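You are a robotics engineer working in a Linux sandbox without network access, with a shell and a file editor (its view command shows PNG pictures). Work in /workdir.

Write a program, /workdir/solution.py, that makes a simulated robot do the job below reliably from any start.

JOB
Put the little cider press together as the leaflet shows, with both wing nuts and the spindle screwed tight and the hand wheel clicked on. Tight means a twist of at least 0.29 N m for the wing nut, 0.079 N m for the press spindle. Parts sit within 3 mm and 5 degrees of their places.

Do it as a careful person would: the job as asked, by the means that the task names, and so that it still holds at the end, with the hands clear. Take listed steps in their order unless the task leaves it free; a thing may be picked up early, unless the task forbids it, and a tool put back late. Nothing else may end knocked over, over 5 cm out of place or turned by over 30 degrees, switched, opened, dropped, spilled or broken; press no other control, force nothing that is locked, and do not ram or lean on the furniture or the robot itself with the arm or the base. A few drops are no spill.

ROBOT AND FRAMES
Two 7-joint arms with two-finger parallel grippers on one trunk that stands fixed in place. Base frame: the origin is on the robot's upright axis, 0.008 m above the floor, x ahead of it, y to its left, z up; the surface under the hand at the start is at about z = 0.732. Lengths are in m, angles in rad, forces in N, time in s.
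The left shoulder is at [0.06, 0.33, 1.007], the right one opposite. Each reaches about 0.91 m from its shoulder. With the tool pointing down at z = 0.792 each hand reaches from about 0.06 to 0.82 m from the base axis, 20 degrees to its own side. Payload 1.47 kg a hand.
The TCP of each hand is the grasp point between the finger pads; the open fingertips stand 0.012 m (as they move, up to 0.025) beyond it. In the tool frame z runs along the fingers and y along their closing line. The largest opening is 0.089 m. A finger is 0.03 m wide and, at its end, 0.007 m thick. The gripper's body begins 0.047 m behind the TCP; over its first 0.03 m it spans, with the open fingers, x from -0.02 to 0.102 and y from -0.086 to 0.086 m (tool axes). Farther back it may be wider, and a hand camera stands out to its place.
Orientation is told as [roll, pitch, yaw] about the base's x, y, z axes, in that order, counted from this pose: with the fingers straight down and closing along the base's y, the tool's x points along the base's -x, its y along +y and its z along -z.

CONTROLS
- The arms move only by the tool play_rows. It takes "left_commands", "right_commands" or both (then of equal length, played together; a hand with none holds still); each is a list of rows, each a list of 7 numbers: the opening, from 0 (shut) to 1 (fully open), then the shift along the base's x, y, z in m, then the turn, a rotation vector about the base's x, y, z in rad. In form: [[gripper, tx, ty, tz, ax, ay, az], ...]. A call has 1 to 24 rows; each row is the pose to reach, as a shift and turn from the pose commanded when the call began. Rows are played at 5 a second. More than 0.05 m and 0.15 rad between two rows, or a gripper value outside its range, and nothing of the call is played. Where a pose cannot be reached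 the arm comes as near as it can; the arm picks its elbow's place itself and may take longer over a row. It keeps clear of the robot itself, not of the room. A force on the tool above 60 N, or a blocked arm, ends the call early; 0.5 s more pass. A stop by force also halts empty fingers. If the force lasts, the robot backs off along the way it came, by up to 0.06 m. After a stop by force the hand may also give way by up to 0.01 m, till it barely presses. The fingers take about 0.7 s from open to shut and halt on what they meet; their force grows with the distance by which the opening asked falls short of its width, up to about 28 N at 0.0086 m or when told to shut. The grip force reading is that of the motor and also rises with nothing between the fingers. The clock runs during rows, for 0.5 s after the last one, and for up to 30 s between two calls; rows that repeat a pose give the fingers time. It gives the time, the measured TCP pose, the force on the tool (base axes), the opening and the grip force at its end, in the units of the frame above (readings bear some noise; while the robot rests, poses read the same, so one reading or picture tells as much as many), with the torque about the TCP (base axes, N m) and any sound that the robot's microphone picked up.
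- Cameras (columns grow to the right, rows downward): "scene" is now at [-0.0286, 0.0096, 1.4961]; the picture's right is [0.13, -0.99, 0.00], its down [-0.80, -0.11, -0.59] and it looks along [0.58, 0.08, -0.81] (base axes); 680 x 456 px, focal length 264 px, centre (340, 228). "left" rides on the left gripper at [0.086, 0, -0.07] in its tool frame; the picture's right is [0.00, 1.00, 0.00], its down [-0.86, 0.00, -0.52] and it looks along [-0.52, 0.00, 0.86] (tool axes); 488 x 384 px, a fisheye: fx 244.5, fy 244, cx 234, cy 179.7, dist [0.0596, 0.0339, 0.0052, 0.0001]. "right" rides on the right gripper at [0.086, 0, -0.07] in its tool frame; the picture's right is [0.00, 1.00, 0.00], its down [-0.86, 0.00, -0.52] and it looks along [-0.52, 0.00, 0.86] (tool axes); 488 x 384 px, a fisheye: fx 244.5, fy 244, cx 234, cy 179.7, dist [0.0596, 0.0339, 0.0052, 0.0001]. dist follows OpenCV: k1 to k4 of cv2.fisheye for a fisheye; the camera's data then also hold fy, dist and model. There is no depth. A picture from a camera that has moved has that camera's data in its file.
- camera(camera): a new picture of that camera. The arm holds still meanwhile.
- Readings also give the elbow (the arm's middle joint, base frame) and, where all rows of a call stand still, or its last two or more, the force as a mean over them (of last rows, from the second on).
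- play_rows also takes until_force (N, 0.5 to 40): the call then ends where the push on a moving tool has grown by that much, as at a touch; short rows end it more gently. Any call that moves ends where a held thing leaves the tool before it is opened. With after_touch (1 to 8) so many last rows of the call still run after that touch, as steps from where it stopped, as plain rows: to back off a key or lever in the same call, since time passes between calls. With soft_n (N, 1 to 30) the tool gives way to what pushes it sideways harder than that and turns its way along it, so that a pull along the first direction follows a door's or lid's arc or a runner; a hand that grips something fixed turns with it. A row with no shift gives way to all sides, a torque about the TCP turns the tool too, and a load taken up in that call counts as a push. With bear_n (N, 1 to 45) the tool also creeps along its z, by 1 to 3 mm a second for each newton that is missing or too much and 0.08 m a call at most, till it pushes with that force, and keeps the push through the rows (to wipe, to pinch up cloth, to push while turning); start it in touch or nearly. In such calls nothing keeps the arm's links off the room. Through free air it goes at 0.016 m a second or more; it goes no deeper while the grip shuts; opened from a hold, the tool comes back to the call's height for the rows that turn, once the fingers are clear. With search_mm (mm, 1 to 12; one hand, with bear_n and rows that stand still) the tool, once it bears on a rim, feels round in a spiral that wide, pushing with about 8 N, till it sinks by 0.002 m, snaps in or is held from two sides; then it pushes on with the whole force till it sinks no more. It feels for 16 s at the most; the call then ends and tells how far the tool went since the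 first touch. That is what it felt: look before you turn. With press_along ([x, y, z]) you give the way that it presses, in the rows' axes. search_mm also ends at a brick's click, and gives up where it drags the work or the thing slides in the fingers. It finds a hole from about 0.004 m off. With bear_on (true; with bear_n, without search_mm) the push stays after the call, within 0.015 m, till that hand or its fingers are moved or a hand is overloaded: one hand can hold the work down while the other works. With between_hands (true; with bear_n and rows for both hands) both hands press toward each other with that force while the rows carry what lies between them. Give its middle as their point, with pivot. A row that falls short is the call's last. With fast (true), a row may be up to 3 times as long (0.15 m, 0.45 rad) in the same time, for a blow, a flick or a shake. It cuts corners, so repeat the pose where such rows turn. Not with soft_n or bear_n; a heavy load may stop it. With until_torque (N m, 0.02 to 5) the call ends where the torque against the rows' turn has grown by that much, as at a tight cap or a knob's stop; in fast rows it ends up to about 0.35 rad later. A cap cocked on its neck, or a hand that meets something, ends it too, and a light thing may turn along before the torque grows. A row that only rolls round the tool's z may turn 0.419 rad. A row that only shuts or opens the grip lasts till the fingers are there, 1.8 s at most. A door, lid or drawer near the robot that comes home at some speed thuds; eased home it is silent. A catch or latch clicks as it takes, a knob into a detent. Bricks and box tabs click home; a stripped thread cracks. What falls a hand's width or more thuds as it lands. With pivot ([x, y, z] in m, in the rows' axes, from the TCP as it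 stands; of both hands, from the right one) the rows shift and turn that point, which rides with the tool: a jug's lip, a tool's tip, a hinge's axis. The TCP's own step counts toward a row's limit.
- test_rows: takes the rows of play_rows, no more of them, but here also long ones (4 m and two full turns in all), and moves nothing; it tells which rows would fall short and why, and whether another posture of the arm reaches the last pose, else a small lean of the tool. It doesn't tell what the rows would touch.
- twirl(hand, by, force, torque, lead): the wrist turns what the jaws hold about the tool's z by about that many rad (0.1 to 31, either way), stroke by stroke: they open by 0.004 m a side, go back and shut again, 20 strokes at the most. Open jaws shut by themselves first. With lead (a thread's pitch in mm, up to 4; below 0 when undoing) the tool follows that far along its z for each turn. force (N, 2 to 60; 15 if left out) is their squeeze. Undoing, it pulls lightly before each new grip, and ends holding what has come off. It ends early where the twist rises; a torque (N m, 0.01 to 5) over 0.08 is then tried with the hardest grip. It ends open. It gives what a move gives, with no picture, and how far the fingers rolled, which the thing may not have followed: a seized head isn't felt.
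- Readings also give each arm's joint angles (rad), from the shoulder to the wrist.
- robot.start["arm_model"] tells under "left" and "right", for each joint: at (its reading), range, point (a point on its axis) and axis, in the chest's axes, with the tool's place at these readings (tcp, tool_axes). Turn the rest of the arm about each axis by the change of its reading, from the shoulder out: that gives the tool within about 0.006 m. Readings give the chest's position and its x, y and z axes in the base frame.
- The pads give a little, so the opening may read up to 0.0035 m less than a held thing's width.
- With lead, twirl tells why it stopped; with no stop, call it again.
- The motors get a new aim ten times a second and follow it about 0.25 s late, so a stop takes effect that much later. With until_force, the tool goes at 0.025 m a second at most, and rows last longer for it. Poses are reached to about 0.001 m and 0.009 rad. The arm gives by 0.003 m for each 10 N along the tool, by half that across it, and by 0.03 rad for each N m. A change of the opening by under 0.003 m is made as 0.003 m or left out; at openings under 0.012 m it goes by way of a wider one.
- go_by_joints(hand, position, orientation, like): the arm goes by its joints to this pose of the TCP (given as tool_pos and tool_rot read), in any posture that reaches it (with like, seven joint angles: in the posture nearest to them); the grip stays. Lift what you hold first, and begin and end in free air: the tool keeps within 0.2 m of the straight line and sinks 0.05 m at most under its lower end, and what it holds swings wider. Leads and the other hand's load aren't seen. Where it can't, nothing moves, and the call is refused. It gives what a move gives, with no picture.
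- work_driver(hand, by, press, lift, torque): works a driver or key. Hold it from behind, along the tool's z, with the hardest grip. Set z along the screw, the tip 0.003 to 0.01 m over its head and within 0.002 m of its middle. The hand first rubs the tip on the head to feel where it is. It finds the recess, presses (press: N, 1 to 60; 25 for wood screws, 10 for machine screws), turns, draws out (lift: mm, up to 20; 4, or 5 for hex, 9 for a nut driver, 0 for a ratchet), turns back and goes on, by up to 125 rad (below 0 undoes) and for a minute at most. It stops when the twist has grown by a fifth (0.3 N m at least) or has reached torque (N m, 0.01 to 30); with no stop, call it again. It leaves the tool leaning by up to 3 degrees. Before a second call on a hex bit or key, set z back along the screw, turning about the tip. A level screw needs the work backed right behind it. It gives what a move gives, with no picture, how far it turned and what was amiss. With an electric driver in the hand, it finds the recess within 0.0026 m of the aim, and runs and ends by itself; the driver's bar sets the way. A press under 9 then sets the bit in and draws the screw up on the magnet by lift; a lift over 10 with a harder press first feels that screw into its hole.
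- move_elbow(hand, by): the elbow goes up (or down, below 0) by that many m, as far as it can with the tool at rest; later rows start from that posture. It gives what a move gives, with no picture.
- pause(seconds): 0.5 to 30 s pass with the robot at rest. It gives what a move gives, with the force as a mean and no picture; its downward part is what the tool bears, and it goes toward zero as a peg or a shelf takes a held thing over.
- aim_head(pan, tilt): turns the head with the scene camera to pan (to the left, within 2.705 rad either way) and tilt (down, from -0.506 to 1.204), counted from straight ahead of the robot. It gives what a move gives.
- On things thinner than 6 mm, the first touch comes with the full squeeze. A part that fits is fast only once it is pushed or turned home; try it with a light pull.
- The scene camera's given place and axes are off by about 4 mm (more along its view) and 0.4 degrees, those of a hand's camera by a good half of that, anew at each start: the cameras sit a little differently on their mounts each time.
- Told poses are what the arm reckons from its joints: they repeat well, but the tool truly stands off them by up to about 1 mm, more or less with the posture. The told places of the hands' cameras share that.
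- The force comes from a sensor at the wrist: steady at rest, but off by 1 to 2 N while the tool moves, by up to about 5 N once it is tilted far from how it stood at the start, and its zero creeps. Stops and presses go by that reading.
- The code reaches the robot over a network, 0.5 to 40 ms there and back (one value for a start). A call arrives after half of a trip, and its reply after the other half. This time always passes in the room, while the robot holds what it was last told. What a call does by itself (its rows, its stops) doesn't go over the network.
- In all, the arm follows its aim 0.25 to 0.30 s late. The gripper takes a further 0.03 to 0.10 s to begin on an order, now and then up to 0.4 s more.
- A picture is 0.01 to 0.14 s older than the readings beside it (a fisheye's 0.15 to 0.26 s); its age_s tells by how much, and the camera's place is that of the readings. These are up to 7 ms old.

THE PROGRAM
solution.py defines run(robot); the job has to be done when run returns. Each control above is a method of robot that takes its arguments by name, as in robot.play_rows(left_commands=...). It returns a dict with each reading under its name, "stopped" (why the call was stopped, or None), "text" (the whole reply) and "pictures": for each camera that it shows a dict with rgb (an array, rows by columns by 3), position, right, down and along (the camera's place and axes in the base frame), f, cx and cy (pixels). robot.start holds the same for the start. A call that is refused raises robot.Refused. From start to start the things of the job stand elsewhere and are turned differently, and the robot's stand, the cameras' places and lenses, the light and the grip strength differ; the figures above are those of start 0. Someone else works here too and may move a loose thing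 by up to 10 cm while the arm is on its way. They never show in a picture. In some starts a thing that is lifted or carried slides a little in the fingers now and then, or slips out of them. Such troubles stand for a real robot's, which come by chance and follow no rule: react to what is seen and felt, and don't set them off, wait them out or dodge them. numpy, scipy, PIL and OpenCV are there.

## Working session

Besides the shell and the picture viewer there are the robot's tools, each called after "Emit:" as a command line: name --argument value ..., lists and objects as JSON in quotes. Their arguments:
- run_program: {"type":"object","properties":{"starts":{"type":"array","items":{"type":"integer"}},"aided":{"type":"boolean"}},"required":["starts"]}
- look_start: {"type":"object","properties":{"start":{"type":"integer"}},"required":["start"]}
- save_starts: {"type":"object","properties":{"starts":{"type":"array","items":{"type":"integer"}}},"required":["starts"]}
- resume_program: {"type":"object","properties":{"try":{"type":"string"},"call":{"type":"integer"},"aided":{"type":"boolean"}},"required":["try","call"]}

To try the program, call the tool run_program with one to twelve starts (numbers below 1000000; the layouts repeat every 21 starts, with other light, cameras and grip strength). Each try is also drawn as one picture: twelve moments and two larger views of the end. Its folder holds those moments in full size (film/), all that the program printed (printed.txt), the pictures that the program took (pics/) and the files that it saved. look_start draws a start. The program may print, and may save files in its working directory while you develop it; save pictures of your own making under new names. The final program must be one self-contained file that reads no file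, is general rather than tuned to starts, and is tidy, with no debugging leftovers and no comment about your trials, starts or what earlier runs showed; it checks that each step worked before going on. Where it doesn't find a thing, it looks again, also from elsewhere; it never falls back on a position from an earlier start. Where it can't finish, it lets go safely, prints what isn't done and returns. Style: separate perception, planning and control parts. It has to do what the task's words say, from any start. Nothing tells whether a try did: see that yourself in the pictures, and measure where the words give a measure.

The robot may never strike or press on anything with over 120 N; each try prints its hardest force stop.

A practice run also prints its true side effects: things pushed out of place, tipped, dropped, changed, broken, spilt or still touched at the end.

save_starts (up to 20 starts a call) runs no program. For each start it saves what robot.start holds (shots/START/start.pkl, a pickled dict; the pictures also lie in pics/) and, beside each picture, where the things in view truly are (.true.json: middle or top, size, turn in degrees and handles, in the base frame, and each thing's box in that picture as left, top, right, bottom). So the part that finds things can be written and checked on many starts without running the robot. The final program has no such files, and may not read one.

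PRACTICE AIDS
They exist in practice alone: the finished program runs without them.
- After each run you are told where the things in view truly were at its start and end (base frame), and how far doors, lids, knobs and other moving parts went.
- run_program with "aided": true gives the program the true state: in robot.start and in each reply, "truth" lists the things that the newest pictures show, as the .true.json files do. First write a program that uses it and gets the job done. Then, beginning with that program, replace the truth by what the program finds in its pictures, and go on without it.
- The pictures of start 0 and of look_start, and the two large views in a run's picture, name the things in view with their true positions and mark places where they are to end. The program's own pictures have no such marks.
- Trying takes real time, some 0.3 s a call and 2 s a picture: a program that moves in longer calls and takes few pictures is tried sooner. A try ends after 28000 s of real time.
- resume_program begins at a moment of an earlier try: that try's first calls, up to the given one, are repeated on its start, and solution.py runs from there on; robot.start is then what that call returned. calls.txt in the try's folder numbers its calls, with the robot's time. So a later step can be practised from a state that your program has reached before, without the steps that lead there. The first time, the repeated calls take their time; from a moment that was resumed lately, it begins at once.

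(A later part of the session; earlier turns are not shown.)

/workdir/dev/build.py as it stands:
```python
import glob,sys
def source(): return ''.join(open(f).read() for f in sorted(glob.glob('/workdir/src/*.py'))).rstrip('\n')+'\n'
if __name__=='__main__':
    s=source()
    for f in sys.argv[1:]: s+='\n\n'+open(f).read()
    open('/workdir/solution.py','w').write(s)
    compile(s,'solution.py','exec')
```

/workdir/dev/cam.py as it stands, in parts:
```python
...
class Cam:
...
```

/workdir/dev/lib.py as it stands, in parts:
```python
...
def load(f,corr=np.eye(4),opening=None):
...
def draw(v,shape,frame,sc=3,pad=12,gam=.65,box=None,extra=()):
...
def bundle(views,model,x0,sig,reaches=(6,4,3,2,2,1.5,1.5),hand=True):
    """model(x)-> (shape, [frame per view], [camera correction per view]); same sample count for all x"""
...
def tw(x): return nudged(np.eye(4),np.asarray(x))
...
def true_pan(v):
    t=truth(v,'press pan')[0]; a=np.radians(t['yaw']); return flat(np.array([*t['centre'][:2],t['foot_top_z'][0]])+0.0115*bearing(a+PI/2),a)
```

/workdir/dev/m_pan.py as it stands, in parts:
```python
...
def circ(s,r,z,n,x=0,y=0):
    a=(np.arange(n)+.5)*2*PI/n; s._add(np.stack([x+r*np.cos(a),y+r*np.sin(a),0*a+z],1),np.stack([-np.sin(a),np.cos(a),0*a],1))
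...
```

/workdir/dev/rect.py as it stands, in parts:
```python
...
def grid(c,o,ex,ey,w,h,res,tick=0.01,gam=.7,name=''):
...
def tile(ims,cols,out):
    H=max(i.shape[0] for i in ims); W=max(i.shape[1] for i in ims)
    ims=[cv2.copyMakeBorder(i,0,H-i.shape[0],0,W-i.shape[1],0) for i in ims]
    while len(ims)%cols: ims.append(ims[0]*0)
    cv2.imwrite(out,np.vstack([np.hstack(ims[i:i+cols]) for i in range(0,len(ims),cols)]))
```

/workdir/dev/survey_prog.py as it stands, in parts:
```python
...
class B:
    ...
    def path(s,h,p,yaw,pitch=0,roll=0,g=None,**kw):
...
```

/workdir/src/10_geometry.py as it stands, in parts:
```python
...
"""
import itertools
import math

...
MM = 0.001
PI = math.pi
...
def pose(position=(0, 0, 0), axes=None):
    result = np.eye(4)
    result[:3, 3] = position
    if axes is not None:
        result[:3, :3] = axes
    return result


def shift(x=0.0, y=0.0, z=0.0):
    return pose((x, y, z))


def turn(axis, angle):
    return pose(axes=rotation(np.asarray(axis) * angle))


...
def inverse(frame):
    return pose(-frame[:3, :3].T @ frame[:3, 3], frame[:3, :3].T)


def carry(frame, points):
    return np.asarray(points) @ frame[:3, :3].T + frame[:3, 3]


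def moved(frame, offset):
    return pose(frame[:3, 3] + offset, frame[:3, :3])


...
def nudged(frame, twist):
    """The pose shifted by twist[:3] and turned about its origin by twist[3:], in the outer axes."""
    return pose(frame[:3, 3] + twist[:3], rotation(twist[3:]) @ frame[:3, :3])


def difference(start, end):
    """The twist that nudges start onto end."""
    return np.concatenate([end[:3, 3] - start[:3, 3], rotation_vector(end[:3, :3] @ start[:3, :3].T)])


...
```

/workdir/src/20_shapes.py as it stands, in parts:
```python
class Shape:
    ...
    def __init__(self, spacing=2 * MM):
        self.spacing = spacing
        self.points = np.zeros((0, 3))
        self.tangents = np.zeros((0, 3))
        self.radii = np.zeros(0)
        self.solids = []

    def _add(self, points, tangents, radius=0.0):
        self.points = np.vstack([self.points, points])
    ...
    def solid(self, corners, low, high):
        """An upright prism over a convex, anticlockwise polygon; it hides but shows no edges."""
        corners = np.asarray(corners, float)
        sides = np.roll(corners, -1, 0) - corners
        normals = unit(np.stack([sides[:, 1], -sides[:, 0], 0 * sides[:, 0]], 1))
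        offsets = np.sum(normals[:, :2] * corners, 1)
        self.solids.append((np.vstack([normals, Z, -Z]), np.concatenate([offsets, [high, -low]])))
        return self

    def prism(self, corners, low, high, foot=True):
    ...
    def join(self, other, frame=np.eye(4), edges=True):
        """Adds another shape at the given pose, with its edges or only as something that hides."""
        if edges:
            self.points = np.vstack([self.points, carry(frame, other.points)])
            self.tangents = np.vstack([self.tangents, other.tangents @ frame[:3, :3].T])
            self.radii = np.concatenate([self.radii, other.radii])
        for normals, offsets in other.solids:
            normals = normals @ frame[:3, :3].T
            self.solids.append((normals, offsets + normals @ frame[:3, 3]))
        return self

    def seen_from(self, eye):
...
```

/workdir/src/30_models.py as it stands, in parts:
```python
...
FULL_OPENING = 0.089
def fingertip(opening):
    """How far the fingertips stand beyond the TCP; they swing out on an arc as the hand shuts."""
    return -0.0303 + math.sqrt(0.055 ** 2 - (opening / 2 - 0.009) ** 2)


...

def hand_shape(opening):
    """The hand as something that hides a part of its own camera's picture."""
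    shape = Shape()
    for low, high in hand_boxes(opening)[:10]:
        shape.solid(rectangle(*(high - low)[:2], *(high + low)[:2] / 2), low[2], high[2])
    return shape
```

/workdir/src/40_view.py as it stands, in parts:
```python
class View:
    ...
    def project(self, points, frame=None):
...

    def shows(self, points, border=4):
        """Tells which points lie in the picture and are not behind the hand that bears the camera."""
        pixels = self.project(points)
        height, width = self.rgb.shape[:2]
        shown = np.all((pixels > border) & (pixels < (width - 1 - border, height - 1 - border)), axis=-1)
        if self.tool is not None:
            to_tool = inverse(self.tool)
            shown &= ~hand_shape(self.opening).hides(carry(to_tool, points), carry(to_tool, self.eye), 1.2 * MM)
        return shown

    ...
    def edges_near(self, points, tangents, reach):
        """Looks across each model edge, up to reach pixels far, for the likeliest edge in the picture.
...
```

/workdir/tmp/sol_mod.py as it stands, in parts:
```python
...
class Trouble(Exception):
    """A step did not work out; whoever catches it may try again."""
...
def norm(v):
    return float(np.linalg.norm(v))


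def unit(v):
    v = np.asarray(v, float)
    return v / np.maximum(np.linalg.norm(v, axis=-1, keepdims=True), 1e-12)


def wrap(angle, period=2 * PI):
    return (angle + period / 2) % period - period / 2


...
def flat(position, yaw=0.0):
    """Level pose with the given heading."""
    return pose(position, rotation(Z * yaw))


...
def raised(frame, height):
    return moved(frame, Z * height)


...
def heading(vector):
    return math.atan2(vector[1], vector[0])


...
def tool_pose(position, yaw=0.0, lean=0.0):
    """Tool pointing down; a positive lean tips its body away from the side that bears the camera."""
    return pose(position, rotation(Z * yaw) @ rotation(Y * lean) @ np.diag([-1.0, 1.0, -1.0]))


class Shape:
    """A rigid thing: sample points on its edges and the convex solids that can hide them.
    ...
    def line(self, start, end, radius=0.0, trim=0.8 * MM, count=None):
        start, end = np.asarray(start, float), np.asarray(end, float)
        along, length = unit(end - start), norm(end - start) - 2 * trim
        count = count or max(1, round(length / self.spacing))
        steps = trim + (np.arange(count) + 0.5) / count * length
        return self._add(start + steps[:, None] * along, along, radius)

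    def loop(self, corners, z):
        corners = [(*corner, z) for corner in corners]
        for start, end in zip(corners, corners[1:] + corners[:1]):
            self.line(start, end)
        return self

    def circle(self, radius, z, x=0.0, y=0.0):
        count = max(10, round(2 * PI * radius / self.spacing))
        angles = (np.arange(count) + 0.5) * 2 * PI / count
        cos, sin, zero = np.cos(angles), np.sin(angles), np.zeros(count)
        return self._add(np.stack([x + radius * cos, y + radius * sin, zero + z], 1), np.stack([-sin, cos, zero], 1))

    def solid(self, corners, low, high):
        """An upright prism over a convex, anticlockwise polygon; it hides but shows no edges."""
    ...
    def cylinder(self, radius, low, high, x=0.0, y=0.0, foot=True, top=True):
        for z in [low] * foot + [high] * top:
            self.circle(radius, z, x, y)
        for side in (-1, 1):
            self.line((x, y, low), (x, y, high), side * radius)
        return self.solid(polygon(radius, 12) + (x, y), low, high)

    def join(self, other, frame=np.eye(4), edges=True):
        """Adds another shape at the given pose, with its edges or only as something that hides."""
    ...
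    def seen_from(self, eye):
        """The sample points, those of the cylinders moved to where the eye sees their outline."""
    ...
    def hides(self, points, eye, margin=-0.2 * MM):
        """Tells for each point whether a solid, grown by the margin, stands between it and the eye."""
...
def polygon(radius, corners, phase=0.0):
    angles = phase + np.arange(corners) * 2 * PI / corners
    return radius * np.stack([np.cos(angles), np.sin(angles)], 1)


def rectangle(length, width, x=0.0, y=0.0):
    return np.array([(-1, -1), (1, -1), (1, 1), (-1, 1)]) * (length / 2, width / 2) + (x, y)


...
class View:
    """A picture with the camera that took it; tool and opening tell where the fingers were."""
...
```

View /workdir/tmp/a.png

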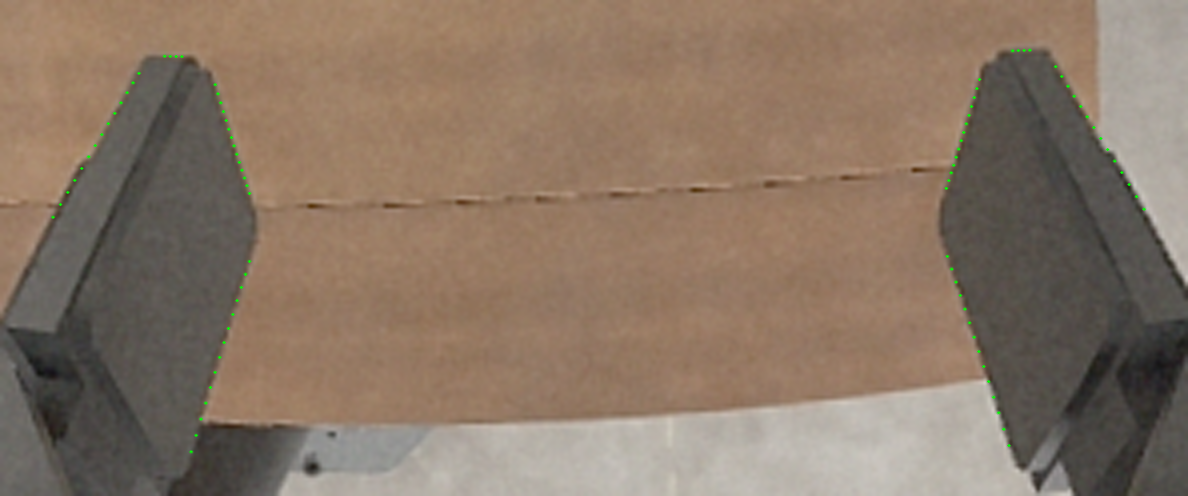

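```bash
cd /workdir; cat > src/45_fit.py <<'EOF'
class Sighting:
    """The edges of one shape as they were found in one picture."""

    def __init__(self, view, shape, frame, camera, reach, own_hand=False):
        eye = carry(inverse(frame), camera[:3, 3])
        points = shape.seen_from(eye)
        looking = view.with_camera(camera)
        shown = ~shape.hides(points, eye) & looking.shows(carry(frame, points), behind_hand=own_hand)
        self.view, self.points = view, points[shown]
        self.pixels, self.across, self.weights = looking.edges_near(
            carry(frame, self.points), shape.tangents[shown] @ frame[:3, :3].T, reach)

    def misses(self, frame, camera):
        return np.sum((self.pixels - self.view.project(carry(frame, self.points), camera)) * self.across, 1)


def adjust(views, shapes, arrange, spread, reaches, own_hand=()):
    """Finds the unknowns that lay the shapes' edges onto those in the pictures.

    arrange(unknowns) gives a (shape pose, camera pose) for each view. The unknowns start at zero and
    are expected to stay within their spread. Returns them with the share of the edges that were
    confirmed and the number of edge points in sight.
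    """
    spread = np.asarray(spread, float)
    free = np.nonzero(spread > 0)[0]
    unknowns = np.zeros(len(spread))
    support, count = 0.0, 0
    for reach in reaches:
        sightings = [Sighting(view, shape, *places, reach, i in own_hand)
                     for i, (view, shape, places) in enumerate(zip(views, shapes, arrange(unknowns)))]

        def misses(values):
            return np.concatenate([seen.misses(*places) for seen, places in zip(sightings, arrange(values))])

        errors, weights = misses(unknowns), np.concatenate([seen.weights for seen in sightings])
        count = len(errors)
        if count < 8:
            return unknowns, 0.0, count
        slopes = np.stack([(errors - misses(unknowns + 1e-5 * np.eye(len(spread))[i])) / 1e-5 for i in free], 1)
        step, stiffness = np.zeros(len(free)), 1 / spread[free] ** 2
        for tolerance in np.array([3, 2, 1.4, 1, 1]) * max(0.45, reach / 5):
            trust = 0.5 * weights / (1 + ((errors - slopes @ step) / tolerance) ** 2)
            step = np.linalg.solve(slopes.T @ (slopes * trust[:, None]) + np.diag(stiffness),
                                   slopes.T @ (trust * errors) - stiffness * unknowns[free])
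        unknowns[free] += step
        support = float(np.mean(weights * np.exp(-((errors - slopes @ step) / 0.9) ** 2)))
    return unknowns, support, count


class Fit:
    """A pose found in pictures, with the share of the model's edges that the pictures confirm."""

    def __init__(self, frame, support, count):
        self.frame, self.support, self.count = frame, support, count


def fit_pose(views, shape, guess, spread, reaches=(6, 4, 3, 2, 1.5)):
    """Refines a pose; spread says how far it may shift along and turn about its own three axes."""
    def arrange(twist):
        frame = guess @ nudged(np.eye(4), twist)
        return [(frame, view.frame) for view in views]

    twist, support, count = adjust(views, [shape] * len(views), arrange, spread, reaches)
    return Fit(guess @ nudged(np.eye(4), twist), support, count)


def calibrate(views, pan):
    """Finds how a hand camera really sits, from pictures that show the open fingers and the pan."""
    def arrange(values):
        cameras = [view.frame @ nudged(np.eye(4), values[:6]) for view in views]
        frame = nudged(pan, np.array([*values[6:9], 0, 0, values[9]]))
        slack = values[10:].reshape(-1, 3)
        return ([(view.tool, camera) for view, camera in zip(views, cameras)]
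                + [(moved(frame, offset), camera) for offset, camera in zip(slack, cameras)])

    count = len(views)
    spread = [3 * MM] * 3 + [0.004] * 3 + [6 * MM] * 3 + [0.03] + [0.35 * MM] * 3 * count
    shapes = [finger_outline(view.opening) for view in views] + [PAN] * count
    values, support, _ = adjust(views * 2, shapes, arrange, spread, (12, 9, 6, 4, 3, 2, 1.5), range(count))
    return nudged(np.eye(4), values[:6]), support


EOF
python3 - <<'EOF'
s=open('src/40_view.py').read()
s=s.replace('''    def shows(self, points, border=4):''','''    def with_camera(self, frame):
        other = copy.copy(self)
        other.frame = frame
        return other

    def shows(self, points, behind_hand=False):''')
s=s.replace('''        shown = np.all((pixels > border) & (pixels < (width - 1 - border, height - 1 - border)), axis=-1)
        if self.tool is not None:''','''        shown = np.all((pixels > 4) & (pixels < (width - 5, height - 5)), axis=-1)
        if self.tool is not None and not behind_hand:''')
s=s.replace('''        pixels = self.project(points)
        along =''','''        if not len(points):
            return np.zeros((0, 2)), np.zeros((0, 2)), np.zeros(0)
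        pixels = self.project(points)
        along =''')
open('src/40_view.py','w').write(s)
s=open('src/10_geometry.py').read()
s=s.replace("import itertools\n","import copy\nimport functools\nimport itertools\n")
open('src/10_geometry.py','w').write(s)
s=open('src/30_models.py').read()
s=s.replace("def hand_shape(","@functools.lru_cache(maxsize=64)\ndef hand_shape(")
s=s.replace("return -0.0303 + math.sqrt(0.055 ** 2 - (opening / 2 - 0.009) ** 2)","return -0.0303 + math.sqrt(0.055 ** 2 - (opening / 2 - 0.009) ** 2)")
s+='''def finger_outline(opening):
    """The edges of the open fingers that their own camera sees against the table."""
    half, tip, shape = opening / 2, fingertip(opening), Shape(1.5 * MM)
    for side in (-1, 1):
        shape.line((0.015, side * (half + 0.0073), tip - 0.014), (0.015, side * (half + 0.0073), tip - 0.003))
        shape.line((0.015, side * (half + 0.002), tip - 0.0015), (0.015, side * (half + 0.0065), tip - 0.0015), count=4)
        shape.line((-0.011, side * (half + 0.00085), tip), (0.011, side * (half + 0.00085), tip))
        shape.line((-0.015, side * (half + 0.00036), tip - 0.032), (-0.015, side * (half + 0.00036), tip - 0.005))
    return shape


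# The pan's origin is on the table under its middle, and its x runs through both posts.
PAN_RADIUS, PAN_FLOOR, RING_TOP = 0.125, 0.030, 0.046
SLOT_RADIUS, POST_OFFSET, SHOULDER, POST_TOP = 0.066, 0.104, 0.180, 0.212
SLOTS = [turn(Z, PI / 12 + k * PI / 6) @ shift(SLOT_RADIUS, 0, PAN_FLOOR) for k in range(12)]


def pan_shape():
    shape, segment = Shape(7 * MM), Shape(4 * MM)
    segment.loop(rectangle(0.0099, 0.0261), 0.0154)
    for x in (-0.01, 0.01):
        segment.line((x, -0.013, 0.0154), (x, 0.013, 0.0154))
    for slot in SLOTS:
        shape.join(segment, slot)
    shape.circle(PAN_RADIUS, 0.0447).circle(0.1203, 0.0447)
    shape.spacing = 4 * MM
    for x in (-POST_OFFSET, POST_OFFSET):
        shape.cylinder(0.0079, 0.06, SHOULDER, x, foot=False).solid(polygon(0.012, 8) + (x, 0), PAN_FLOOR, 0.06)
        shape.cylinder(0.004, SHOULDER + 0.002, POST_TOP - 0.004, x, foot=False, top=False)
    return shape


PAN = pan_shape()


'''
open('src/30_models.py','w').write(s)
s=open('dev/lib.py').read()
s+='''
def mount_fix(vs):
    m=np.mean([inverse(u.tool)@u.frame for u in vs],0); m=pose(m[:3,3],Rotation.from_matrix(m[:3,:3]).as_matrix())
    for v in vs: v.tool=v.frame@inverse(m)
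_C={}
def corr(st,hn):
    f='/workdir/tmp/corr.pkl'
    if not _C and os.path.exists(f): _C.update(pickle.load(open(f,'rb')))
    if (st,hn) not in _C:
        vs=[load(f'/workdir/runs/007_start{st}/{hn}{n}.pkl') for n in range(6)]; mount_fix(vs)
        _C[st,hn]=calibrate(vs[2:],true_pan(vs[0]))[0]; pickle.dump(_C,open(f,'wb'))
    return _C[st,hn]
def sv(st,n): return load(f'/workdir/runs/007_start{st}/{n}.pkl',corr(st,n[0]) if n!='scene' else np.eye(4))
def rays(v,uv):
    from cam import Cam
    c=Cam(v.d); c.p=v.eye; c.R=v.frame[:3,:3]; return c
'''
open('dev/lib.py','w').write(s)
EOF
cat > dev/t.py <<'EOF'
from lib import *
from rect import grid
B=pickle.load(open('tmp/pan_bundle.pkl','rb'))
print(np.std([difference(np.eye(4),corr(st,h))-B[st][4+6*k:10+6*k] for st in range(12) for k,h in enumerate('lr')],0)*1000)
def L(n): return load(f'runs/004_start0/{n}.pkl',corr(0,'r'))
ims=[]
for n,P,w in [('na0',[.607,-.201,.748],.06),('nb0',[.747,-.222,.739],.06),('sp0',[.43,-.094,.742],.08),('wh0',[.712,-.368,.75],.08)]:
    ims.append(grid(rays(L(n),0),P,[0,-1,0],[-1,0,0],w,w,w/480,name=n))
tile(ims,4,'tmp/a.png')
EOF
python3 dev/t.py
```

```text
[0.74 0.52 0.58 1.16 1.69 1.68]
```

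View /workdir/tmp/a.png

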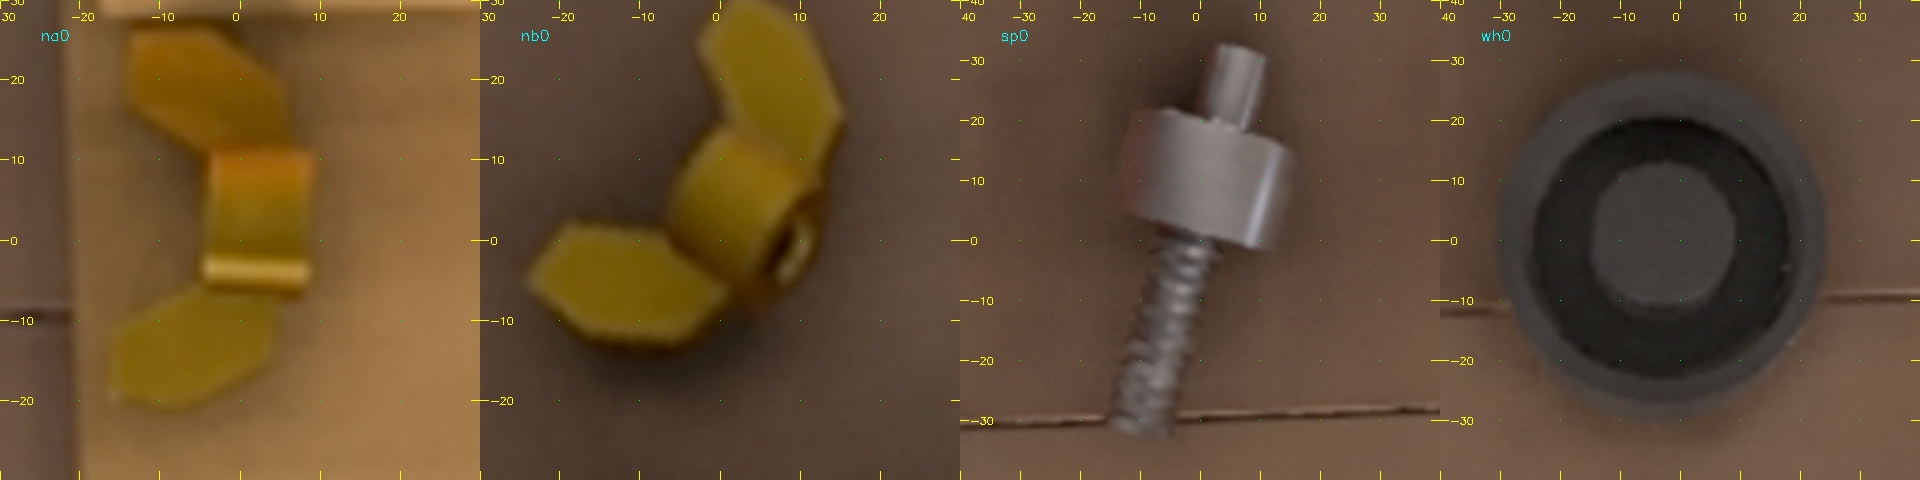

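```bash
cd /workdir; cat > dev/m_parts.py <<'EOF'
from lib import *
from m_pan import circ
def L(n,h='r'): return load(f'runs/004_start0/{n}.pkl',corr(0,h))
def cyl(s,r,a,b,n=16,m=8,x=0,foot=True):
    if foot: circ(s,r,a,n,x)
    circ(s,r,b,n,x)
    for sd in(-1,1): s.line((x,0,a),(x,0,b),sd*r,count=m)
    s.solid(polygon(r,16)+(x,0),a,b)
def pris(s,c,a,b,n=4,vert=False):
    for z in(a,b):
        for p,q in zip(c,np.roll(c,-1,0)): s.line((*p,z),(*q,z),count=n)
    if vert:
        for p in c: s.line((*p,a),(*p,b),count=n)
    s.solid(c,a,b)
def nut(g):
    s=Shape(); cyl(s,g[0],0,g[1],24,6); circ(s,g[2],0,12); w=Shape(); pris(w,g[4:].reshape(-1,2),-g[3]/2,g[3]/2)
    for a in(0,PI): s.join(w,turn(Z,a)@turn(X,PI/2))
    return s
def spin(g):
    s=Shape(); cyl(s,g[0],0,g[1],40,10); cyl(s,g[2],g[1],g[3],foot=False); cyl(s,g[4],-g[5],0,m=16); return s
def wheel(g):
    s=Shape(); cyl(s,g[0],0,g[1],60); circ(s,g[2],g[1],50); circ(s,g[3],g[4],30); return s
def beam(g):
    s=Shape(); pris(s,rectangle(g[0],g[1]),0,g[2],20,True); circ(s,g[3],g[2],16)
    for x in(-1,1): circ(s,g[4],g[2],16,x*g[5])
    return s
def hoop(g):
    s=Shape(); cyl(s,g[0],0,g[1],100,2); circ(s,g[2],g[1],100); return s
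def plate(g):
    s=Shape(); cyl(s,g[0],0,g[1],80,1); cyl(s,g[2],g[1],g[3],20,6); return s
def ram(g):
    s=Shape(); cyl(s,g[0],0,g[1],80,4); cyl(s,g[2],g[1],g[3],30,3); cyl(s,g[4],g[3],g[5],20,30,foot=False); return s
def board(g):
    s=Shape(); pris(s,rectangle(g[0],g[1],g[2],g[3]),0,g[4],20); b=Shape(); pris(b,rectangle(g[5],g[6]),g[4],g[7],10,True); s.join(b); circ(s,g[8],g[7],16); return s
ims=[]
def go(name,fn,g0,items,dof,gs=None,show=2):
    g0=np.array(g0)*MM; vs=[v for f,u in items for v in u]; idx=[i for i,(f,u) in enumerate(items) for v in u]; n=len(items); m=len(vs)
    def model(x):
        fr=[f@tw(x[6*i:6*i+6]) for i,(f,u) in enumerate(items)]; sl=x[6*n:6*n+3*m].reshape(-1,3)
        return fn(x[6*n+3*m:]),[moved(fr[i],s) for i,s in zip(idx,sl)],[np.eye(4)]*m
    x=np.r_[np.zeros(6*n+3*m),g0]
    x,sd,q=bundle(vs,model,x,list(dof)*n+[.0004]*3*m+[0]*len(g0),(10,8,6,4,3))
    x,sd,q=bundle(vs,model,x,list(dof)*n+[.0003]*3*m+list(np.array(gs or [2]*len(g0))*MM),(5,4,3,2,2,1.5))
    sh,fr,co=model(x); print(name,x[6*n+3*m:]*1000,np.array(q))
    for i in range(n): f=fr[idx.index(i)]; print('   at',f[:3,3]*1000,'x',f[:3,0],'z',f[:3,2])
    for i in ([0,m-1] if show==2 else [0]): ims.append(draw(vs[i],sh,fr[i],380))
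def lying(p,yaw,pitch=0): return flat(p,yaw)@turn(Y,PI/2-pitch)@turn(Z,PI/2)
A=[.005]*3+[.2]*3; F=[.005,.005,.0005,0,0,.05]; Fc=[.005,.005,.0005,0,0,0]; z=.732
go('nut',nut,[8.5,12.5,4,5,9,3.5,15.5,3.7,23.5,15.3,22.7,23.5,14.5,23,9,13],[(lying([.6095,-.2095,.749],PI/2+.05),[L('na0'),L('na1'),L('nb0')]),(lying([.748,-.231,.7405],np.radians(57),-.25),[L('nb0'),L('wh0'),L('wh1'),sv(0,'r1')])],A)
go('spindle',spin,[13,17,4,31,5,33],[(lying([.431,-.0935,.7445],-.22,.22),[L('sp0'),L('sp1'),L('sp2'),L('bm1')])],[.005]*3+[.2,.2,0])
go('wheel',wheel,[27.5,18,21,12,20],[(flat([.712,-.365,z]),[L('wh0'),sv(0,'r1'),L('wh1')])],Fc)
go('beam',beam,[240,30,16,5.5,4.5,104],[(flat([.38,-.213,z],np.arctan2(-.0528,.09)),[L('bm0'),sv(0,'r3'),sv(0,'r0'),L('sp0'),L('bm1')])],F)
go('hoop',hoop,[76.5,20,62],[(flat([.328,.343,z]),[L('hoop0','l'),sv(0,'l2'),sv(0,'l0'),L('hoop1','l')])],Fc,show=1)
go('plate',plate,[53.5,4,8,20],[(flat([.441,.566,z]),[L('plate1','l'),sv(0,'l0'),L('plate0','l')])],Fc,show=1)
go('ram',ram,[53.5,18,17,24,11,118],[(flat([.634,-.101,z]),[sv(0,'r2'),sv(0,'r3'),sv(0,'r4'),L('sp1'),L('sp2')])],Fc,show=1)
go('board',board,[150,120,-42,-37,8,48,48,46,5.5],[(flat([.661,-.208,z],0),[L('na0'),L('na1'),sv(0,'r1'),sv(0,'r2'),sv(0,'r0')])],F,show=1)
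tile(ims,4,'tmp/a.png')
EOF
python3 dev/m_parts.py
```

```text
nut [ 8.9  12.4   5.51  3.81  8.71  2.35 17.01  3.75 23.21 14.26 22.23 23.14 13.84 23.18  8.31 13.9 ] [0.71 0.43]
   at [ 607.82 -209.48  750.54] x [-1.    0.05  0.  ] z [0.05 1.   0.01]
   at [ 744.49 -230.92  740.99] x [-0.81  0.59 -0.  ] z [0.59 0.81 0.02]
spindle [13.75 15.9   4.37 29.68  4.62 32.  ] [0.5  0.54]
   at [431.64 -92.3  746.75] x [0.28 0.96 0.01] z [ 0.96 -0.28 -0.01]
wheel [27.37 15.45 21.8  12.   19.4 ] [0.62 0.52]
   at [ 712.67 -365.05  731.37] x [1. 0. 0.] z [0. 0. 1.]
beam [239.19  30.17  16.8    6.14   4.13 104.12] [0.85 0.41]
   at [ 382.53 -213.93  732.97] x [ 0.86 -0.51  0.  ] z [0. 0. 1.]
hoop [76.52 19.92 61.97] [0.95 0.28]
   at [328.3  343.12 732.7 ] x [1. 0. 0.] z [0. 0. 1.]
plate [53.64  3.91  7.93 19.11] [0.79 0.43]
   at [440.95 566.61 735.05] x [1. 0. 0.] z [0. 0. 1.]
ram [ 53.82  18.37  19.36  23.69  12.52 117.15] [0.85 0.37]
   at [ 634.32 -101.    732.61] x [1. 0. 0.] z [0. 0. 1.]
board [150.95 119.95 -45.01 -30.2    8.39  49.47  50.34  45.99   6.29] [0.88 0.38]
   at [ 662.87 -207.53  733.25] x [1.   0.03 0.  ] z [0. 0. 1.]
```

View /workdir/tmp/a.png

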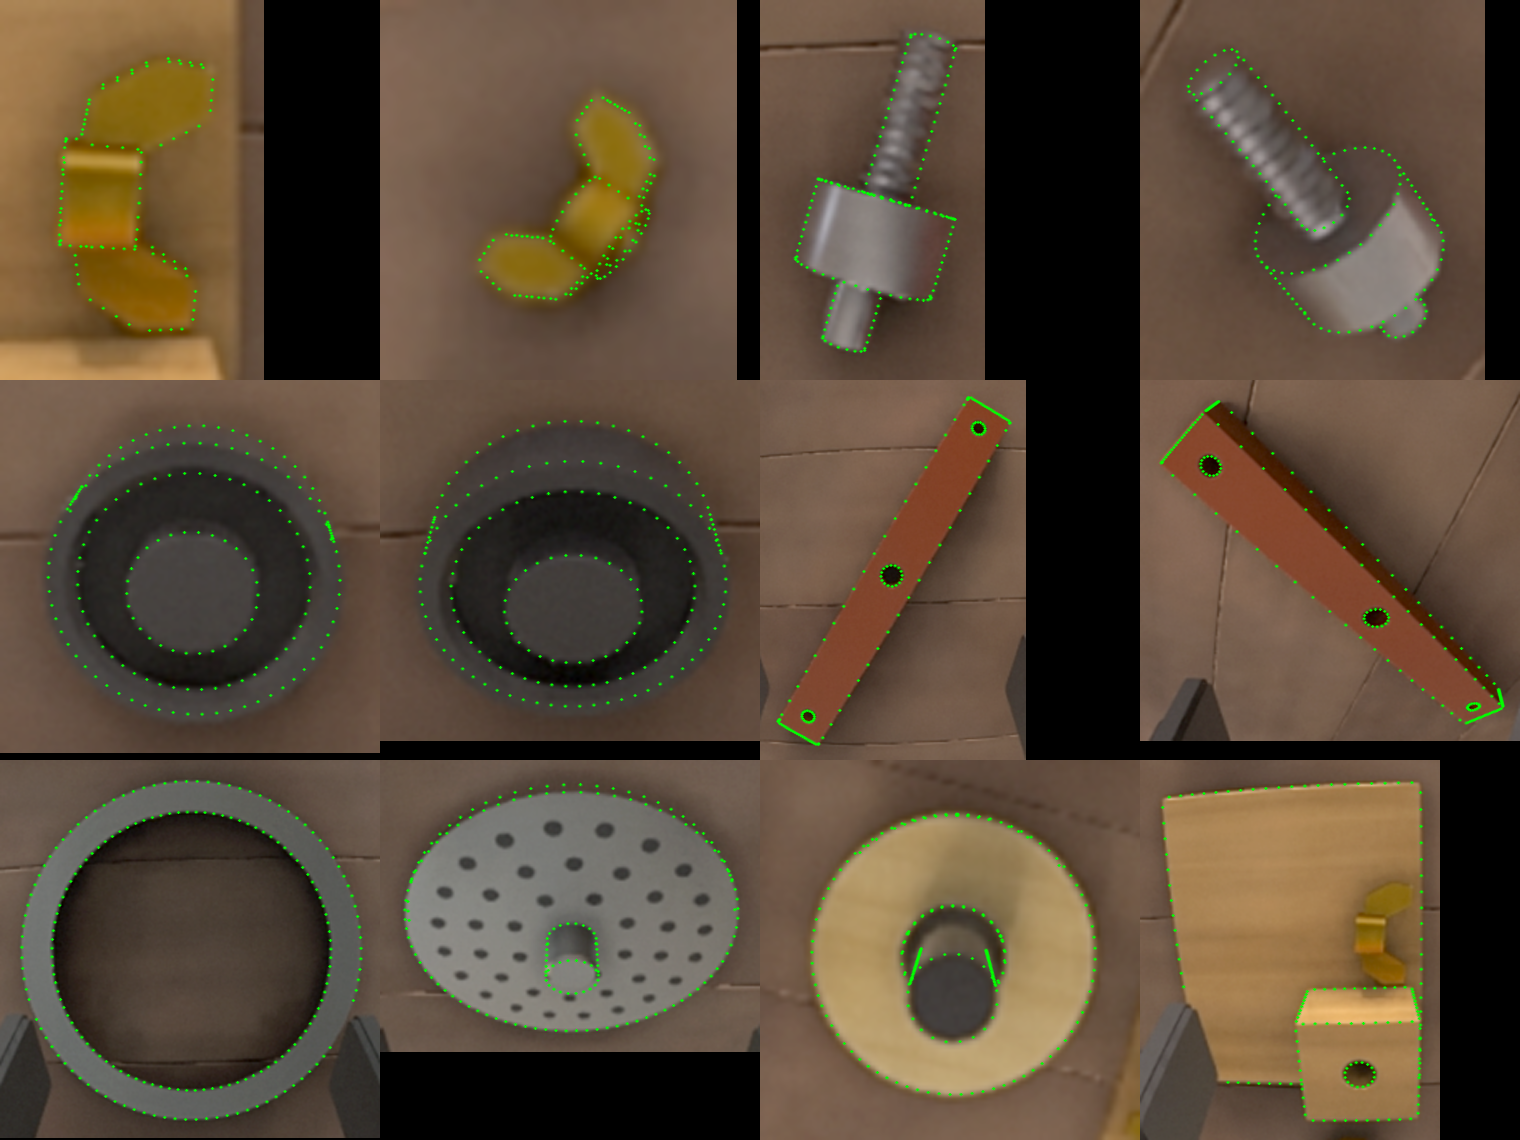

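```bash
cd /workdir
python3 - <<'EOF'
s=open('src/20_shapes.py').read()
s=s.replace("        self.solids = []\n","        self.solids = []\n        self.hulls = []\n")
s=s.replace('''np.concatenate([offsets, [high, -low]])))
''','''np.concatenate([offsets, [high, -low]])))
        self.hulls.append(np.array([(x, y, z) for z in (low, high) for x, y in corners]))
''')
s=s.replace('''            self.solids.append((normals, offsets + normals @ frame[:3, 3]))
''','''            self.solids.append((normals, offsets + normals @ frame[:3, 3]))
        self.hulls += [carry(frame, hull) for hull in other.hulls]
''')
open('src/20_shapes.py','w').write(s)
s=open('src/30_models.py').read()
s=s.replace("PAN = pan_shape()\n",'''def nut_shape():
    """Origin in the middle of the underside, z along the thread, x through both wings."""
    wing = np.array([(8.7, 2.4), (17.0, 3.7), (23.2, 14.3), (22.2, 23.1), (13.8, 23.2), (8.3, 13.9)]) * MM
    shape = Shape(1.6 * MM).cylinder(0.009, 0, NUT_HUB)
    for angle in (0, PI):
        shape.join(Shape(1.6 * MM).prism(wing, -0.002, 0.002), turn(Z, angle) @ turn(X, PI / 2))
    return shape


def spindle_shape():
    """Origin under the collar, z toward the peg that takes the wheel."""
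    shape = Shape(1.6 * MM).cylinder(COLLAR_RADIUS, 0, COLLAR_HEIGHT)
    shape.cylinder(0.0044, COLLAR_HEIGHT, PEG_TOP, foot=False)
    return shape.cylinder(0.0047, -THREAD_LENGTH, 0, top=False)


def beam_shape():
    shape = Shape(4 * MM).prism(rectangle(0.24, BEAM_WIDTH), 0, BEAM_HEIGHT)
    shape.spacing = 2 * MM
    shape.circle(0.0061, BEAM_HEIGHT)
    return shape.circle(0.0042, BEAM_HEIGHT, -POST_OFFSET).circle(0.0042, BEAM_HEIGHT, POST_OFFSET)


def board_shape():
    """The wooden board with the block in which the spindle can stand; origin under the block's hole."""
    shape = Shape(5 * MM).prism(rectangle(0.15, 0.12, -0.045, -0.030), 0, BOARD_HEIGHT, foot=False)
    shape.spacing = 3 * MM
    return shape.prism(rectangle(0.05, 0.05), BOARD_HEIGHT, BLOCK_TOP).circle(0.0063, BLOCK_TOP)


STAVE_THICKNESS, STAVE_WIDTH, STAVE_LENGTH = 0.010, 0.026, 0.100
HOOP_RADIUS, HOOP_INSIDE, HOOP_HEIGHT = 0.0765, 0.062, 0.020
DISC_RADIUS, PLATE_HEIGHT, RAM_HEIGHT = 0.0536, 0.020, 0.118
BEAM_WIDTH, BEAM_HEIGHT = 0.030, 0.017
NUT_HUB, NUT_SPAN = 0.0124, 0.0464
COLLAR_RADIUS, COLLAR_HEIGHT, PEG_TOP, THREAD_LENGTH = 0.0138, 0.016, 0.030, 0.031
WHEEL_RADIUS, WHEEL_HEIGHT = 0.0275, 0.016
BOARD_HEIGHT, BLOCK_TOP = 0.0085, 0.046

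PAN, NUT, SPINDLE, BEAM, BOARD = pan_shape(), nut_shape(), spindle_shape(), beam_shape(), board_shape()
STAVE = Shape(3 * MM).prism(rectangle(STAVE_THICKNESS, STAVE_WIDTH), 0, STAVE_LENGTH)
HOOP = Shape(4 * MM).cylinder(HOOP_RADIUS, 0, HOOP_HEIGHT).circle(HOOP_INSIDE, HOOP_HEIGHT)
PLATE = (Shape(4 * MM).circle(DISC_RADIUS, 0.005).solid(polygon(DISC_RADIUS, 16), 0, 0.005)
         .join(Shape().cylinder(0.008, 0.005, PLATE_HEIGHT)))
RAM = (Shape(3.5 * MM).cylinder(DISC_RADIUS, 0, 0.0184).cylinder(0.0194, 0.0184, 0.0237)
       .cylinder(0.0125, 0.0237, RAM_HEIGHT, foot=False))
WHEEL = Shape().cylinder(WHEEL_RADIUS, 0, WHEEL_HEIGHT).circle(0.0215, WHEEL_HEIGHT).circle(0.012, 0.0198)
''')
open('src/30_models.py','w').write(s)
EOF
cat > src/60_kinematics.py <<'EOF'
class Kinematics:
    """Foresees the joint angles of one arm, taking its elbow to stay above the line from shoulder to wrist."""

    def __init__(self, start, side):
        model = start["arm_model"][side]
        chest = pose(start["chest position"], np.array(start["chest axes"]).T)
        self.reference = np.array(model["at"])
        self.limits = np.array(model["range"])
        self.points = carry(chest, model["point"])
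        self.axes = unit(np.array(model["axis"]) @ chest[:3, :3].T)
        self.tool = chest @ pose(model["tcp"], Rotation.from_matrix(np.array(model["tool_axes"]).T).as_matrix())
        self.shoulder = self.points[0]

    def _forward(self, angles):
        """Tool poses and joint axes (points and directions) for a list of postures."""
        frames = np.tile(np.eye(4), (len(angles), 1, 1))
        points, axes = [], []
        for i in range(7):
            points.append(frames[:, :3, :3] @ self.points[i] + frames[:, :3, 3])
            axes.append(frames[:, :3, :3] @ self.axes[i])
            link = np.tile(np.eye(4), (len(angles), 1, 1))
            link[:, :3, :3] = Rotation.from_rotvec(np.outer(angles[:, i] - self.reference[i], self.axes[i])).as_matrix()
            link[:, :3, 3] = self.points[i] - link[:, :3, :3] @ self.points[i]
            frames = frames @ link
        return frames @ self.tool, np.stack(points, 1), np.stack(axes, 1)

    def postures(self, goals):
        """Joint angles for a list of tool poses, and whether each is reached with room to spare."""
        goals = np.asarray(goals)
        wrists = goals[:, :3, 3] - 0.24 * goals[:, :3, 2] - self.shoulder
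        angles = np.tile([0.0, 0.1, 0.0, 1.7, 0.0, 1.2, 0.0], (len(goals), 1))
        angles[:, 0] = np.arctan2(wrists[:, 1], wrists[:, 0]) * np.sign(self.axes[0, 2])
        frames, _, axes = self._forward(angles)
        angles[:, 6] = np.arctan2(np.sum(np.cross(frames[:, :3, 0], goals[:, :3, 0]) * axes[:, 6], 1),
                                  np.sum(frames[:, :3, 0] * goals[:, :3, 0], 1))
        joints = [0, 1, 3, 4, 5, 6]
        for _ in range(16):
            frames, points, axes = self._forward(angles)
            turns = Rotation.from_matrix(goals[:, :3, :3] @ frames[:, :3, :3].transpose(0, 2, 1)).as_rotvec()
            errors = np.hstack([goals[:, :3, 3] - frames[:, :3, 3], 0.3 * turns])
            if np.abs(errors).max() < 1e-4:
                break
            effects = np.concatenate([np.cross(axes, frames[:, None, :3, 3] - points), 0.3 * axes], 2)[:, joints]
            step = np.linalg.solve(effects @ effects.transpose(0, 2, 1) + 1e-4 * np.eye(6),
                                   effects @ errors[..., None])[..., 0]
            angles[:, joints] += step * np.minimum(1, 0.5 / np.maximum(np.abs(step).max(1, keepdims=True), 1e-9))
            angles[:, 3] = np.maximum(angles[:, 3], 0.45)
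        angles[:, 6] = wrap(angles[:, 6])
        inside = np.all((angles > self.limits[:, 0] + 0.2) & (angles < self.limits[:, 1] - 0.2), 1)
        unstrained = (angles[:, 3] > 0.62) & (angles[:, 3] < 2.8) & (angles[:, 5] > 0.25) & (np.abs(angles[:, 4]) < 1.9)
        return angles, (np.abs(errors).max(1) < 1e-3) & inside & unstrained

    def reaches(self, goals):
        return self.postures(goals)[1]

    def follows(self, path):
        """Tells whether the arm can run through the poses without a joint coming to its end."""
        angles, reached = self.postures(path)
        return bool(reached[2:].all() and np.abs(np.diff(angles, axis=0)).max(initial=0) < 1.0)


EOF
cat > src/70_control.py <<'EOF'
# ======================================================================================
# Control
# ======================================================================================

def straight(start, end, step=0.04, angle=0.13):
    """Poses along the straight way from start to end, without the start itself."""
    twist = difference(start, end)
    count = max(1, math.ceil(max(norm(twist[:3]) / step, norm(twist[3:]) / angle)))
    return [nudged(start, twist * (i + 1) / count) for i in range(count)]


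class Arm:
    """One arm with its hand and camera."""

    def __init__(self, robot, side, readings):
        self.robot, self.side, self.readings = robot, side, readings
        self.kinematics = Kinematics(robot.start, side)
        self.asked = self.opening
        self.correction = np.eye(4)
        self.settled = False

    def _reading(self, name):
        return self.readings[f"{self.side}_{name}"]

    @property
    def pose(self):
        axes = Rotation.from_euler("xyz", self._reading("tool_rot")).as_matrix() @ np.diag([-1.0, 1.0, -1.0])
        return pose(self._reading("tool_pos"), axes)

    @property
    def opening(self):
        return self._reading("grip_width")

    @property
    def force(self):
        return np.array(self._reading("wrist_force"))

    @property
    def torque(self):
        return np.array(self._reading("torque"))

    def call(self, control, **arguments):
        try:
            reply = getattr(self.robot, control)(**arguments)
        except self.robot.Refused as refusal:
            raise Trouble(f"{control} was refused: {refusal}") from refusal
        self.readings.update({name: value for name, value in reply.items() if name != "pictures"})
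        return reply

    def play(self, poses, **options):
        """Runs through the poses and returns the last reply; a stop ends the run early."""
        grip = float(np.clip(self.asked / FULL_OPENING, 0, 1))
        reference = self.pose
        for first in range(0, len(poses), 24):
            chunk = poses[first:first + 24]
            rows = [[grip, *map(float, difference(reference, goal))] for goal in chunk]
            reply = self.call("play_rows", **{f"{self.side}_commands": rows}, **options)
            reference = chunk[-1]
            if reply["stopped"]:
                break
        self.settled = len(poses) > 1 and np.allclose(poses[-1], poses[-2]) and not reply["stopped"]
        return reply

    def move(self, goal, step=0.04, angle=0.13, **options):
        return self.play(straight(self.pose, goal, step, angle), **options)

    def rest(self, rows=2, **options):
        return self.play([self.pose] * rows, **options)

    def grip(self, opening):
        """Asks for an opening, waits for the fingers and returns the opening that they reached."""
        self.asked = opening
        self.rest(4)
        return self.opening

    def settle_at(self, goal, point=(0, 0, 0)):
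        """Closes in on the goal until the given point of the tool is there as exactly as the arm allows."""
        for _ in range(4):
            self.play(straight(self.pose, goal, 0.02) + [goal])
            if (norm(carry(self.pose, point) - carry(goal, point)) < 0.3 * MM
                    and norm(difference(self.pose, goal)[3:]) < 0.005):
                break

    def look(self):
        if not self.settled:
            self.rest(2)
        picture = self.call("camera", camera=self.side)["pictures"][self.side]
        return View(picture, self.correction, self.pose, self.opening)


EOF
cat > dev/dbg.py <<'EOF'
import pickle as _pk
np.set_printoptions(precision=2, suppress=True, linewidth=170)
_call, _look = Arm.call, Arm.look
_count = [0]
def _dbg_call(self, control, **a):
    r = _call(self, control, **a); _count[0] += 1
    notes = [l for l in r["text"].split("\n") if l.split(":")[0] not in r and "joints allow" not in l and l != "taken" and "as much as was asked" not in l]
    for l in notes: print(f"   #{_count[0]} {self.side[0]} !", l[:330])
    return r
def _dbg_look(self):
    v = _look(self)
    _pk.dump(dict(frame=v.frame, tool=v.tool, opening=v.opening, picture=v.picture, correction=self.correction), open(f"v{_count[0]:04d}{self.side[0]}.pkl", "wb"))
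    return v
_init = View.__init__
def _dbg_init(self, picture, *a, **k):
    _init(self, picture, *a, **k); self.picture = picture
View.__init__ = _dbg_init
Arm.call, Arm.look = _dbg_call, _dbg_look
def say(a, tag=""):
    print(f"#{_count[0]}", tag, "p", a.pose[:3, 3] * 1000, "F", a.force, "T", a.torque, "w %.1f" % (a.opening * 1000), "gf", a._reading("grip_force"))
def show(tag, f):
    fr = getattr(f, "frame", f)
    print(tag, fr[:3, 3] * 1000, "x", (fr[:3, 0] * 1000).round(), "z", (fr[:3, 2] * 1000).round(), "" if fr is f else "sup %.2f n %d" % (f.support, f.count))
EOF
cat >> dev/lib.py <<'EOF'
def lv(f):
    d=pickle.load(open(f,'rb')); v=View(d['picture'],d['correction'],d['tool'],d['opening']); v.d=d['picture']; return v
EOF
cat > dev/e1.py <<'EOF'
def swing(a, p, yaw0, yaw1, lean0=0, lean1=0):
    p0=a.pose[:3,3]; n=int(max(abs(yaw1-yaw0)+abs(lean1-lean0),norm(np.array(p)-p0)*3.3)/.12)+1
    a.play([tool_pose(p0+(np.array(p)-p0)*t, yaw0+(yaw1-yaw0)*t, lean0+(lean1-lean0)*t) for t in np.arange(1,n+1)/n])
def run(robot):
    R=Arm(robot,'right',dict(robot.start)); vs=[]
    swing(R,[.5,0,1.02],0,-1.0,0,.1); vs.append(R.look())
    swing(R,[.52,.05,1.02],-1,-2.5,.1,.4); vs.append(R.look())
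    swing(R,[.56,.07,1.02],-2.5,-4.6,.4,0); vs.append(R.look())
    pan=flat([.5815,.101,.732],np.radians(-85))
    R.correction,q=calibrate(vs,pan); print(difference(np.eye(4),R.correction)*1000,q, repr(R.correction.round(6).tolist()))
    yaw=np.arctan2(-.51,.86)-PI
    swing(R,[.38,-.214,1.0],-4.6,yaw); R.move(tool_pose([.3825,-.214,.85],yaw)); v=R.look()
    b=fit_pose([v],BEAM,flat([.3825,-.214,.732],yaw),[.005,.005,.002,0,0,.05]); show('beam',b)
    yaw=heading(b.frame[:3,0]); R.grip(.05)
    g=tool_pose(b.frame[:3,3]+[0,0,.027],yaw); R.move(raised(g,.02)); R.settle_at(g); R.grip(0); say(R,'gripped'); hold=inverse(R.pose)@b.frame
    R.move(raised(g,.1)); v=R.look(); say(R,'lifted')
    f=fit_pose([v],BEAM,v.tool@hold,[.003,.001,.002,.02,.05,.01]); show('in hand',f); show(' exp',v.tool@hold)
    R.move(raised(g,.27)); y2=np.radians(-85); swing(R,[.5815,.101,.99],yaw,y2); v=R.look()
    hid=Shape().join(PAN).join(BEAM,inverse(pan)@v.tool@hold,False)
    p=fit_pose([v],hid,pan,[.003,.003,.002,0,0,.03]); show('pan',p); print(repr(p.frame.round(6).tolist()))
    f=fit_pose([v],BEAM,v.tool@hold,[.003,.001,.001,.01,.03,.01]); show('in hand',f); show(' exp',v.tool@hold); hold=inverse(v.tool)@f.frame
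    goal=p.frame@shift(0,0,SHOULDER)@inverse(hold)
    R.settle_at(raised(goal,.036)); say(R,'above'); R.look()
    r=R.move(raised(goal,-.004),step=.002,until_force=5); say(R,'down'); print((R.pose[2,3]-goal[2,3])*1000)
    R.look()
EOF
python3 dev/build.py dev/dbg.py dev/e1.py
```

```text
(no output)
```

Emit:
run_program --starts '[0]' --aided true

```text
start 0: the program ran to its end; ended at 49 s after 39 calls; force stops 0; side effects: press bar is still touched; picture: runs/008_start0/film.png
truly, at the start (base frame, m): press pan middle [0.57, 0.1, 0.838], turned -85.0 degrees; oak stave middle [0.651, 0.557, 0.792], turned -95.0 degrees; oak stave middle [0.707, 0.552, 0.792], turned -95.0 degrees; oak stave middle [0.647, 0.515, 0.792], turned -95.0 degrees; oak stave middle [0.703, 0.51, 0.792], turned -95.0 degrees; oak stave middle [0.644, 0.473, 0.792], turned -95.0 degrees; oak stave middle [0.699, 0.468, 0.792], turned -95.0 degrees; oak stave middle [0.64, 0.432, 0.792], turned -95.0 degrees; oak stave middle [0.696, 0.426, 0.792], turned -95.0 degrees; oak stave middle [0.636, 0.39, 0.792], turned -95.0 degrees; oak stave middle [0.692, 0.385, 0.792], turned -95.0 degrees; oak stave middle [0.632, 0.348, 0.792], turned -95.0 degrees; oak stave middle [0.688, 0.343, 0.792], turned -95.0 degrees; drain plate middle [0.441, 0.566, 0.742], turned 25.0 degrees; basket hoop middle [0.328, 0.343, 0.742], turned 34.0 degrees; press ram middle [0.634, -0.101, 0.791], turned -87.0 degrees
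truly, at the end (base frame, m): press pan middle [0.57, 0.1, 0.838], turned -85.0 degrees; oak stave middle [0.651, 0.557, 0.792], turned -95.0 degrees; oak stave middle [0.707, 0.552, 0.792], turned -95.0 degrees; oak stave middle [0.647, 0.515, 0.792], turned -95.0 degrees; oak stave middle [0.703, 0.51, 0.792], turned -95.0 degrees; oak stave middle [0.644, 0.473, 0.792], turned -95.0 degrees; oak stave middle [0.699, 0.468, 0.792], turned -95.0 degrees; oak stave middle [0.64, 0.432, 0.792], turned -95.0 degrees; oak stave middle [0.696, 0.426, 0.792], turned -95.0 degrees; oak stave middle [0.636, 0.39, 0.792], turned -95.0 degrees; oak stave middle [0.692, 0.385, 0.792], turned -95.0 degrees; oak stave middle [0.632, 0.348, 0.792], turned -95.0 degrees; oak stave middle [0.688, 0.343, 0.792], turned -95.0 degrees; drain plate middle [0.441, 0.566, 0.742], turned 25.0 degrees; basket hoop middle [0.328, 0.343, 0.742], turned 34.0 degrees; press ram middle [0.634, -0.101, 0.791], turned -87.0 degrees
[ 0.4  -0.33  1.62 -3.2   2.64 -2.5 ] 0.7656836037112397 [[0.999993, 0.002497, 0.002647, 0.000395], [-0.002505, 0.999992, 0.003197, -0.000332], [-0.002639, -0.003203, 0.999991, 0.001621], [0.0, 0.0, 0.0, 1.0]]
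beam [ 382.66 -213.9   733.32] x [-862.  507.    0.] z [   0.    0. 1000.] sup 0.82 n 169
#20 gripped p [ 382.9 -213.9  760. ] F [-0.6  0.5 -0.5] T [-0.03 -0.01  0.04] w 30.0 gf 27.5
#23 lifted p [ 383.3 -213.2  860.2] F [ 0.  -0.2 -3.9] T [0.03 0.   0.  ] w 30.0 gf 28.2
in hand [ 382.85 -213.38  833.52] x [-864.  503.   23.] z [  17.  -16. 1000.] sup 0.80 n 87
 exp [ 383.1  -213.13  833.52] x [-863.  505.    0.] z [  -2.   -3. 1000.] 
pan [581.11 100.76 732.03] x [  78. -997.    0.] z [   0.    0. 1000.] sup 0.74 n 498
[[0.078273, 0.996932, 0.0, 0.581114], [-0.996932, 0.078273, 0.0, 0.100763], [0.0, 0.0, 1.0, 0.732028], [0.0, 0.0, 0.0, 1.0]]
in hand [509.67 -12.05 976.6 ] x [999. -33.  -9.] z [   9.    5. 1000.] sup 0.68 n 90
 exp [509.95 -12.12 977.42] x [999. -35.  -2.] z [   2.    5. 1000.] 
#32 above p [ 509.8  -12.1 1004.1] F [ 0.1  0.5 -3.5] T [-0.08  0.01  0.  ] w 30.0 gf 27.8
#37 down p [ 509.   -10.9 1002.2] F [ 0.1  0.4 -3.8] T [-0.07  0.01  0.  ] w 30.0 gf 27.8
62.672671902147535
```

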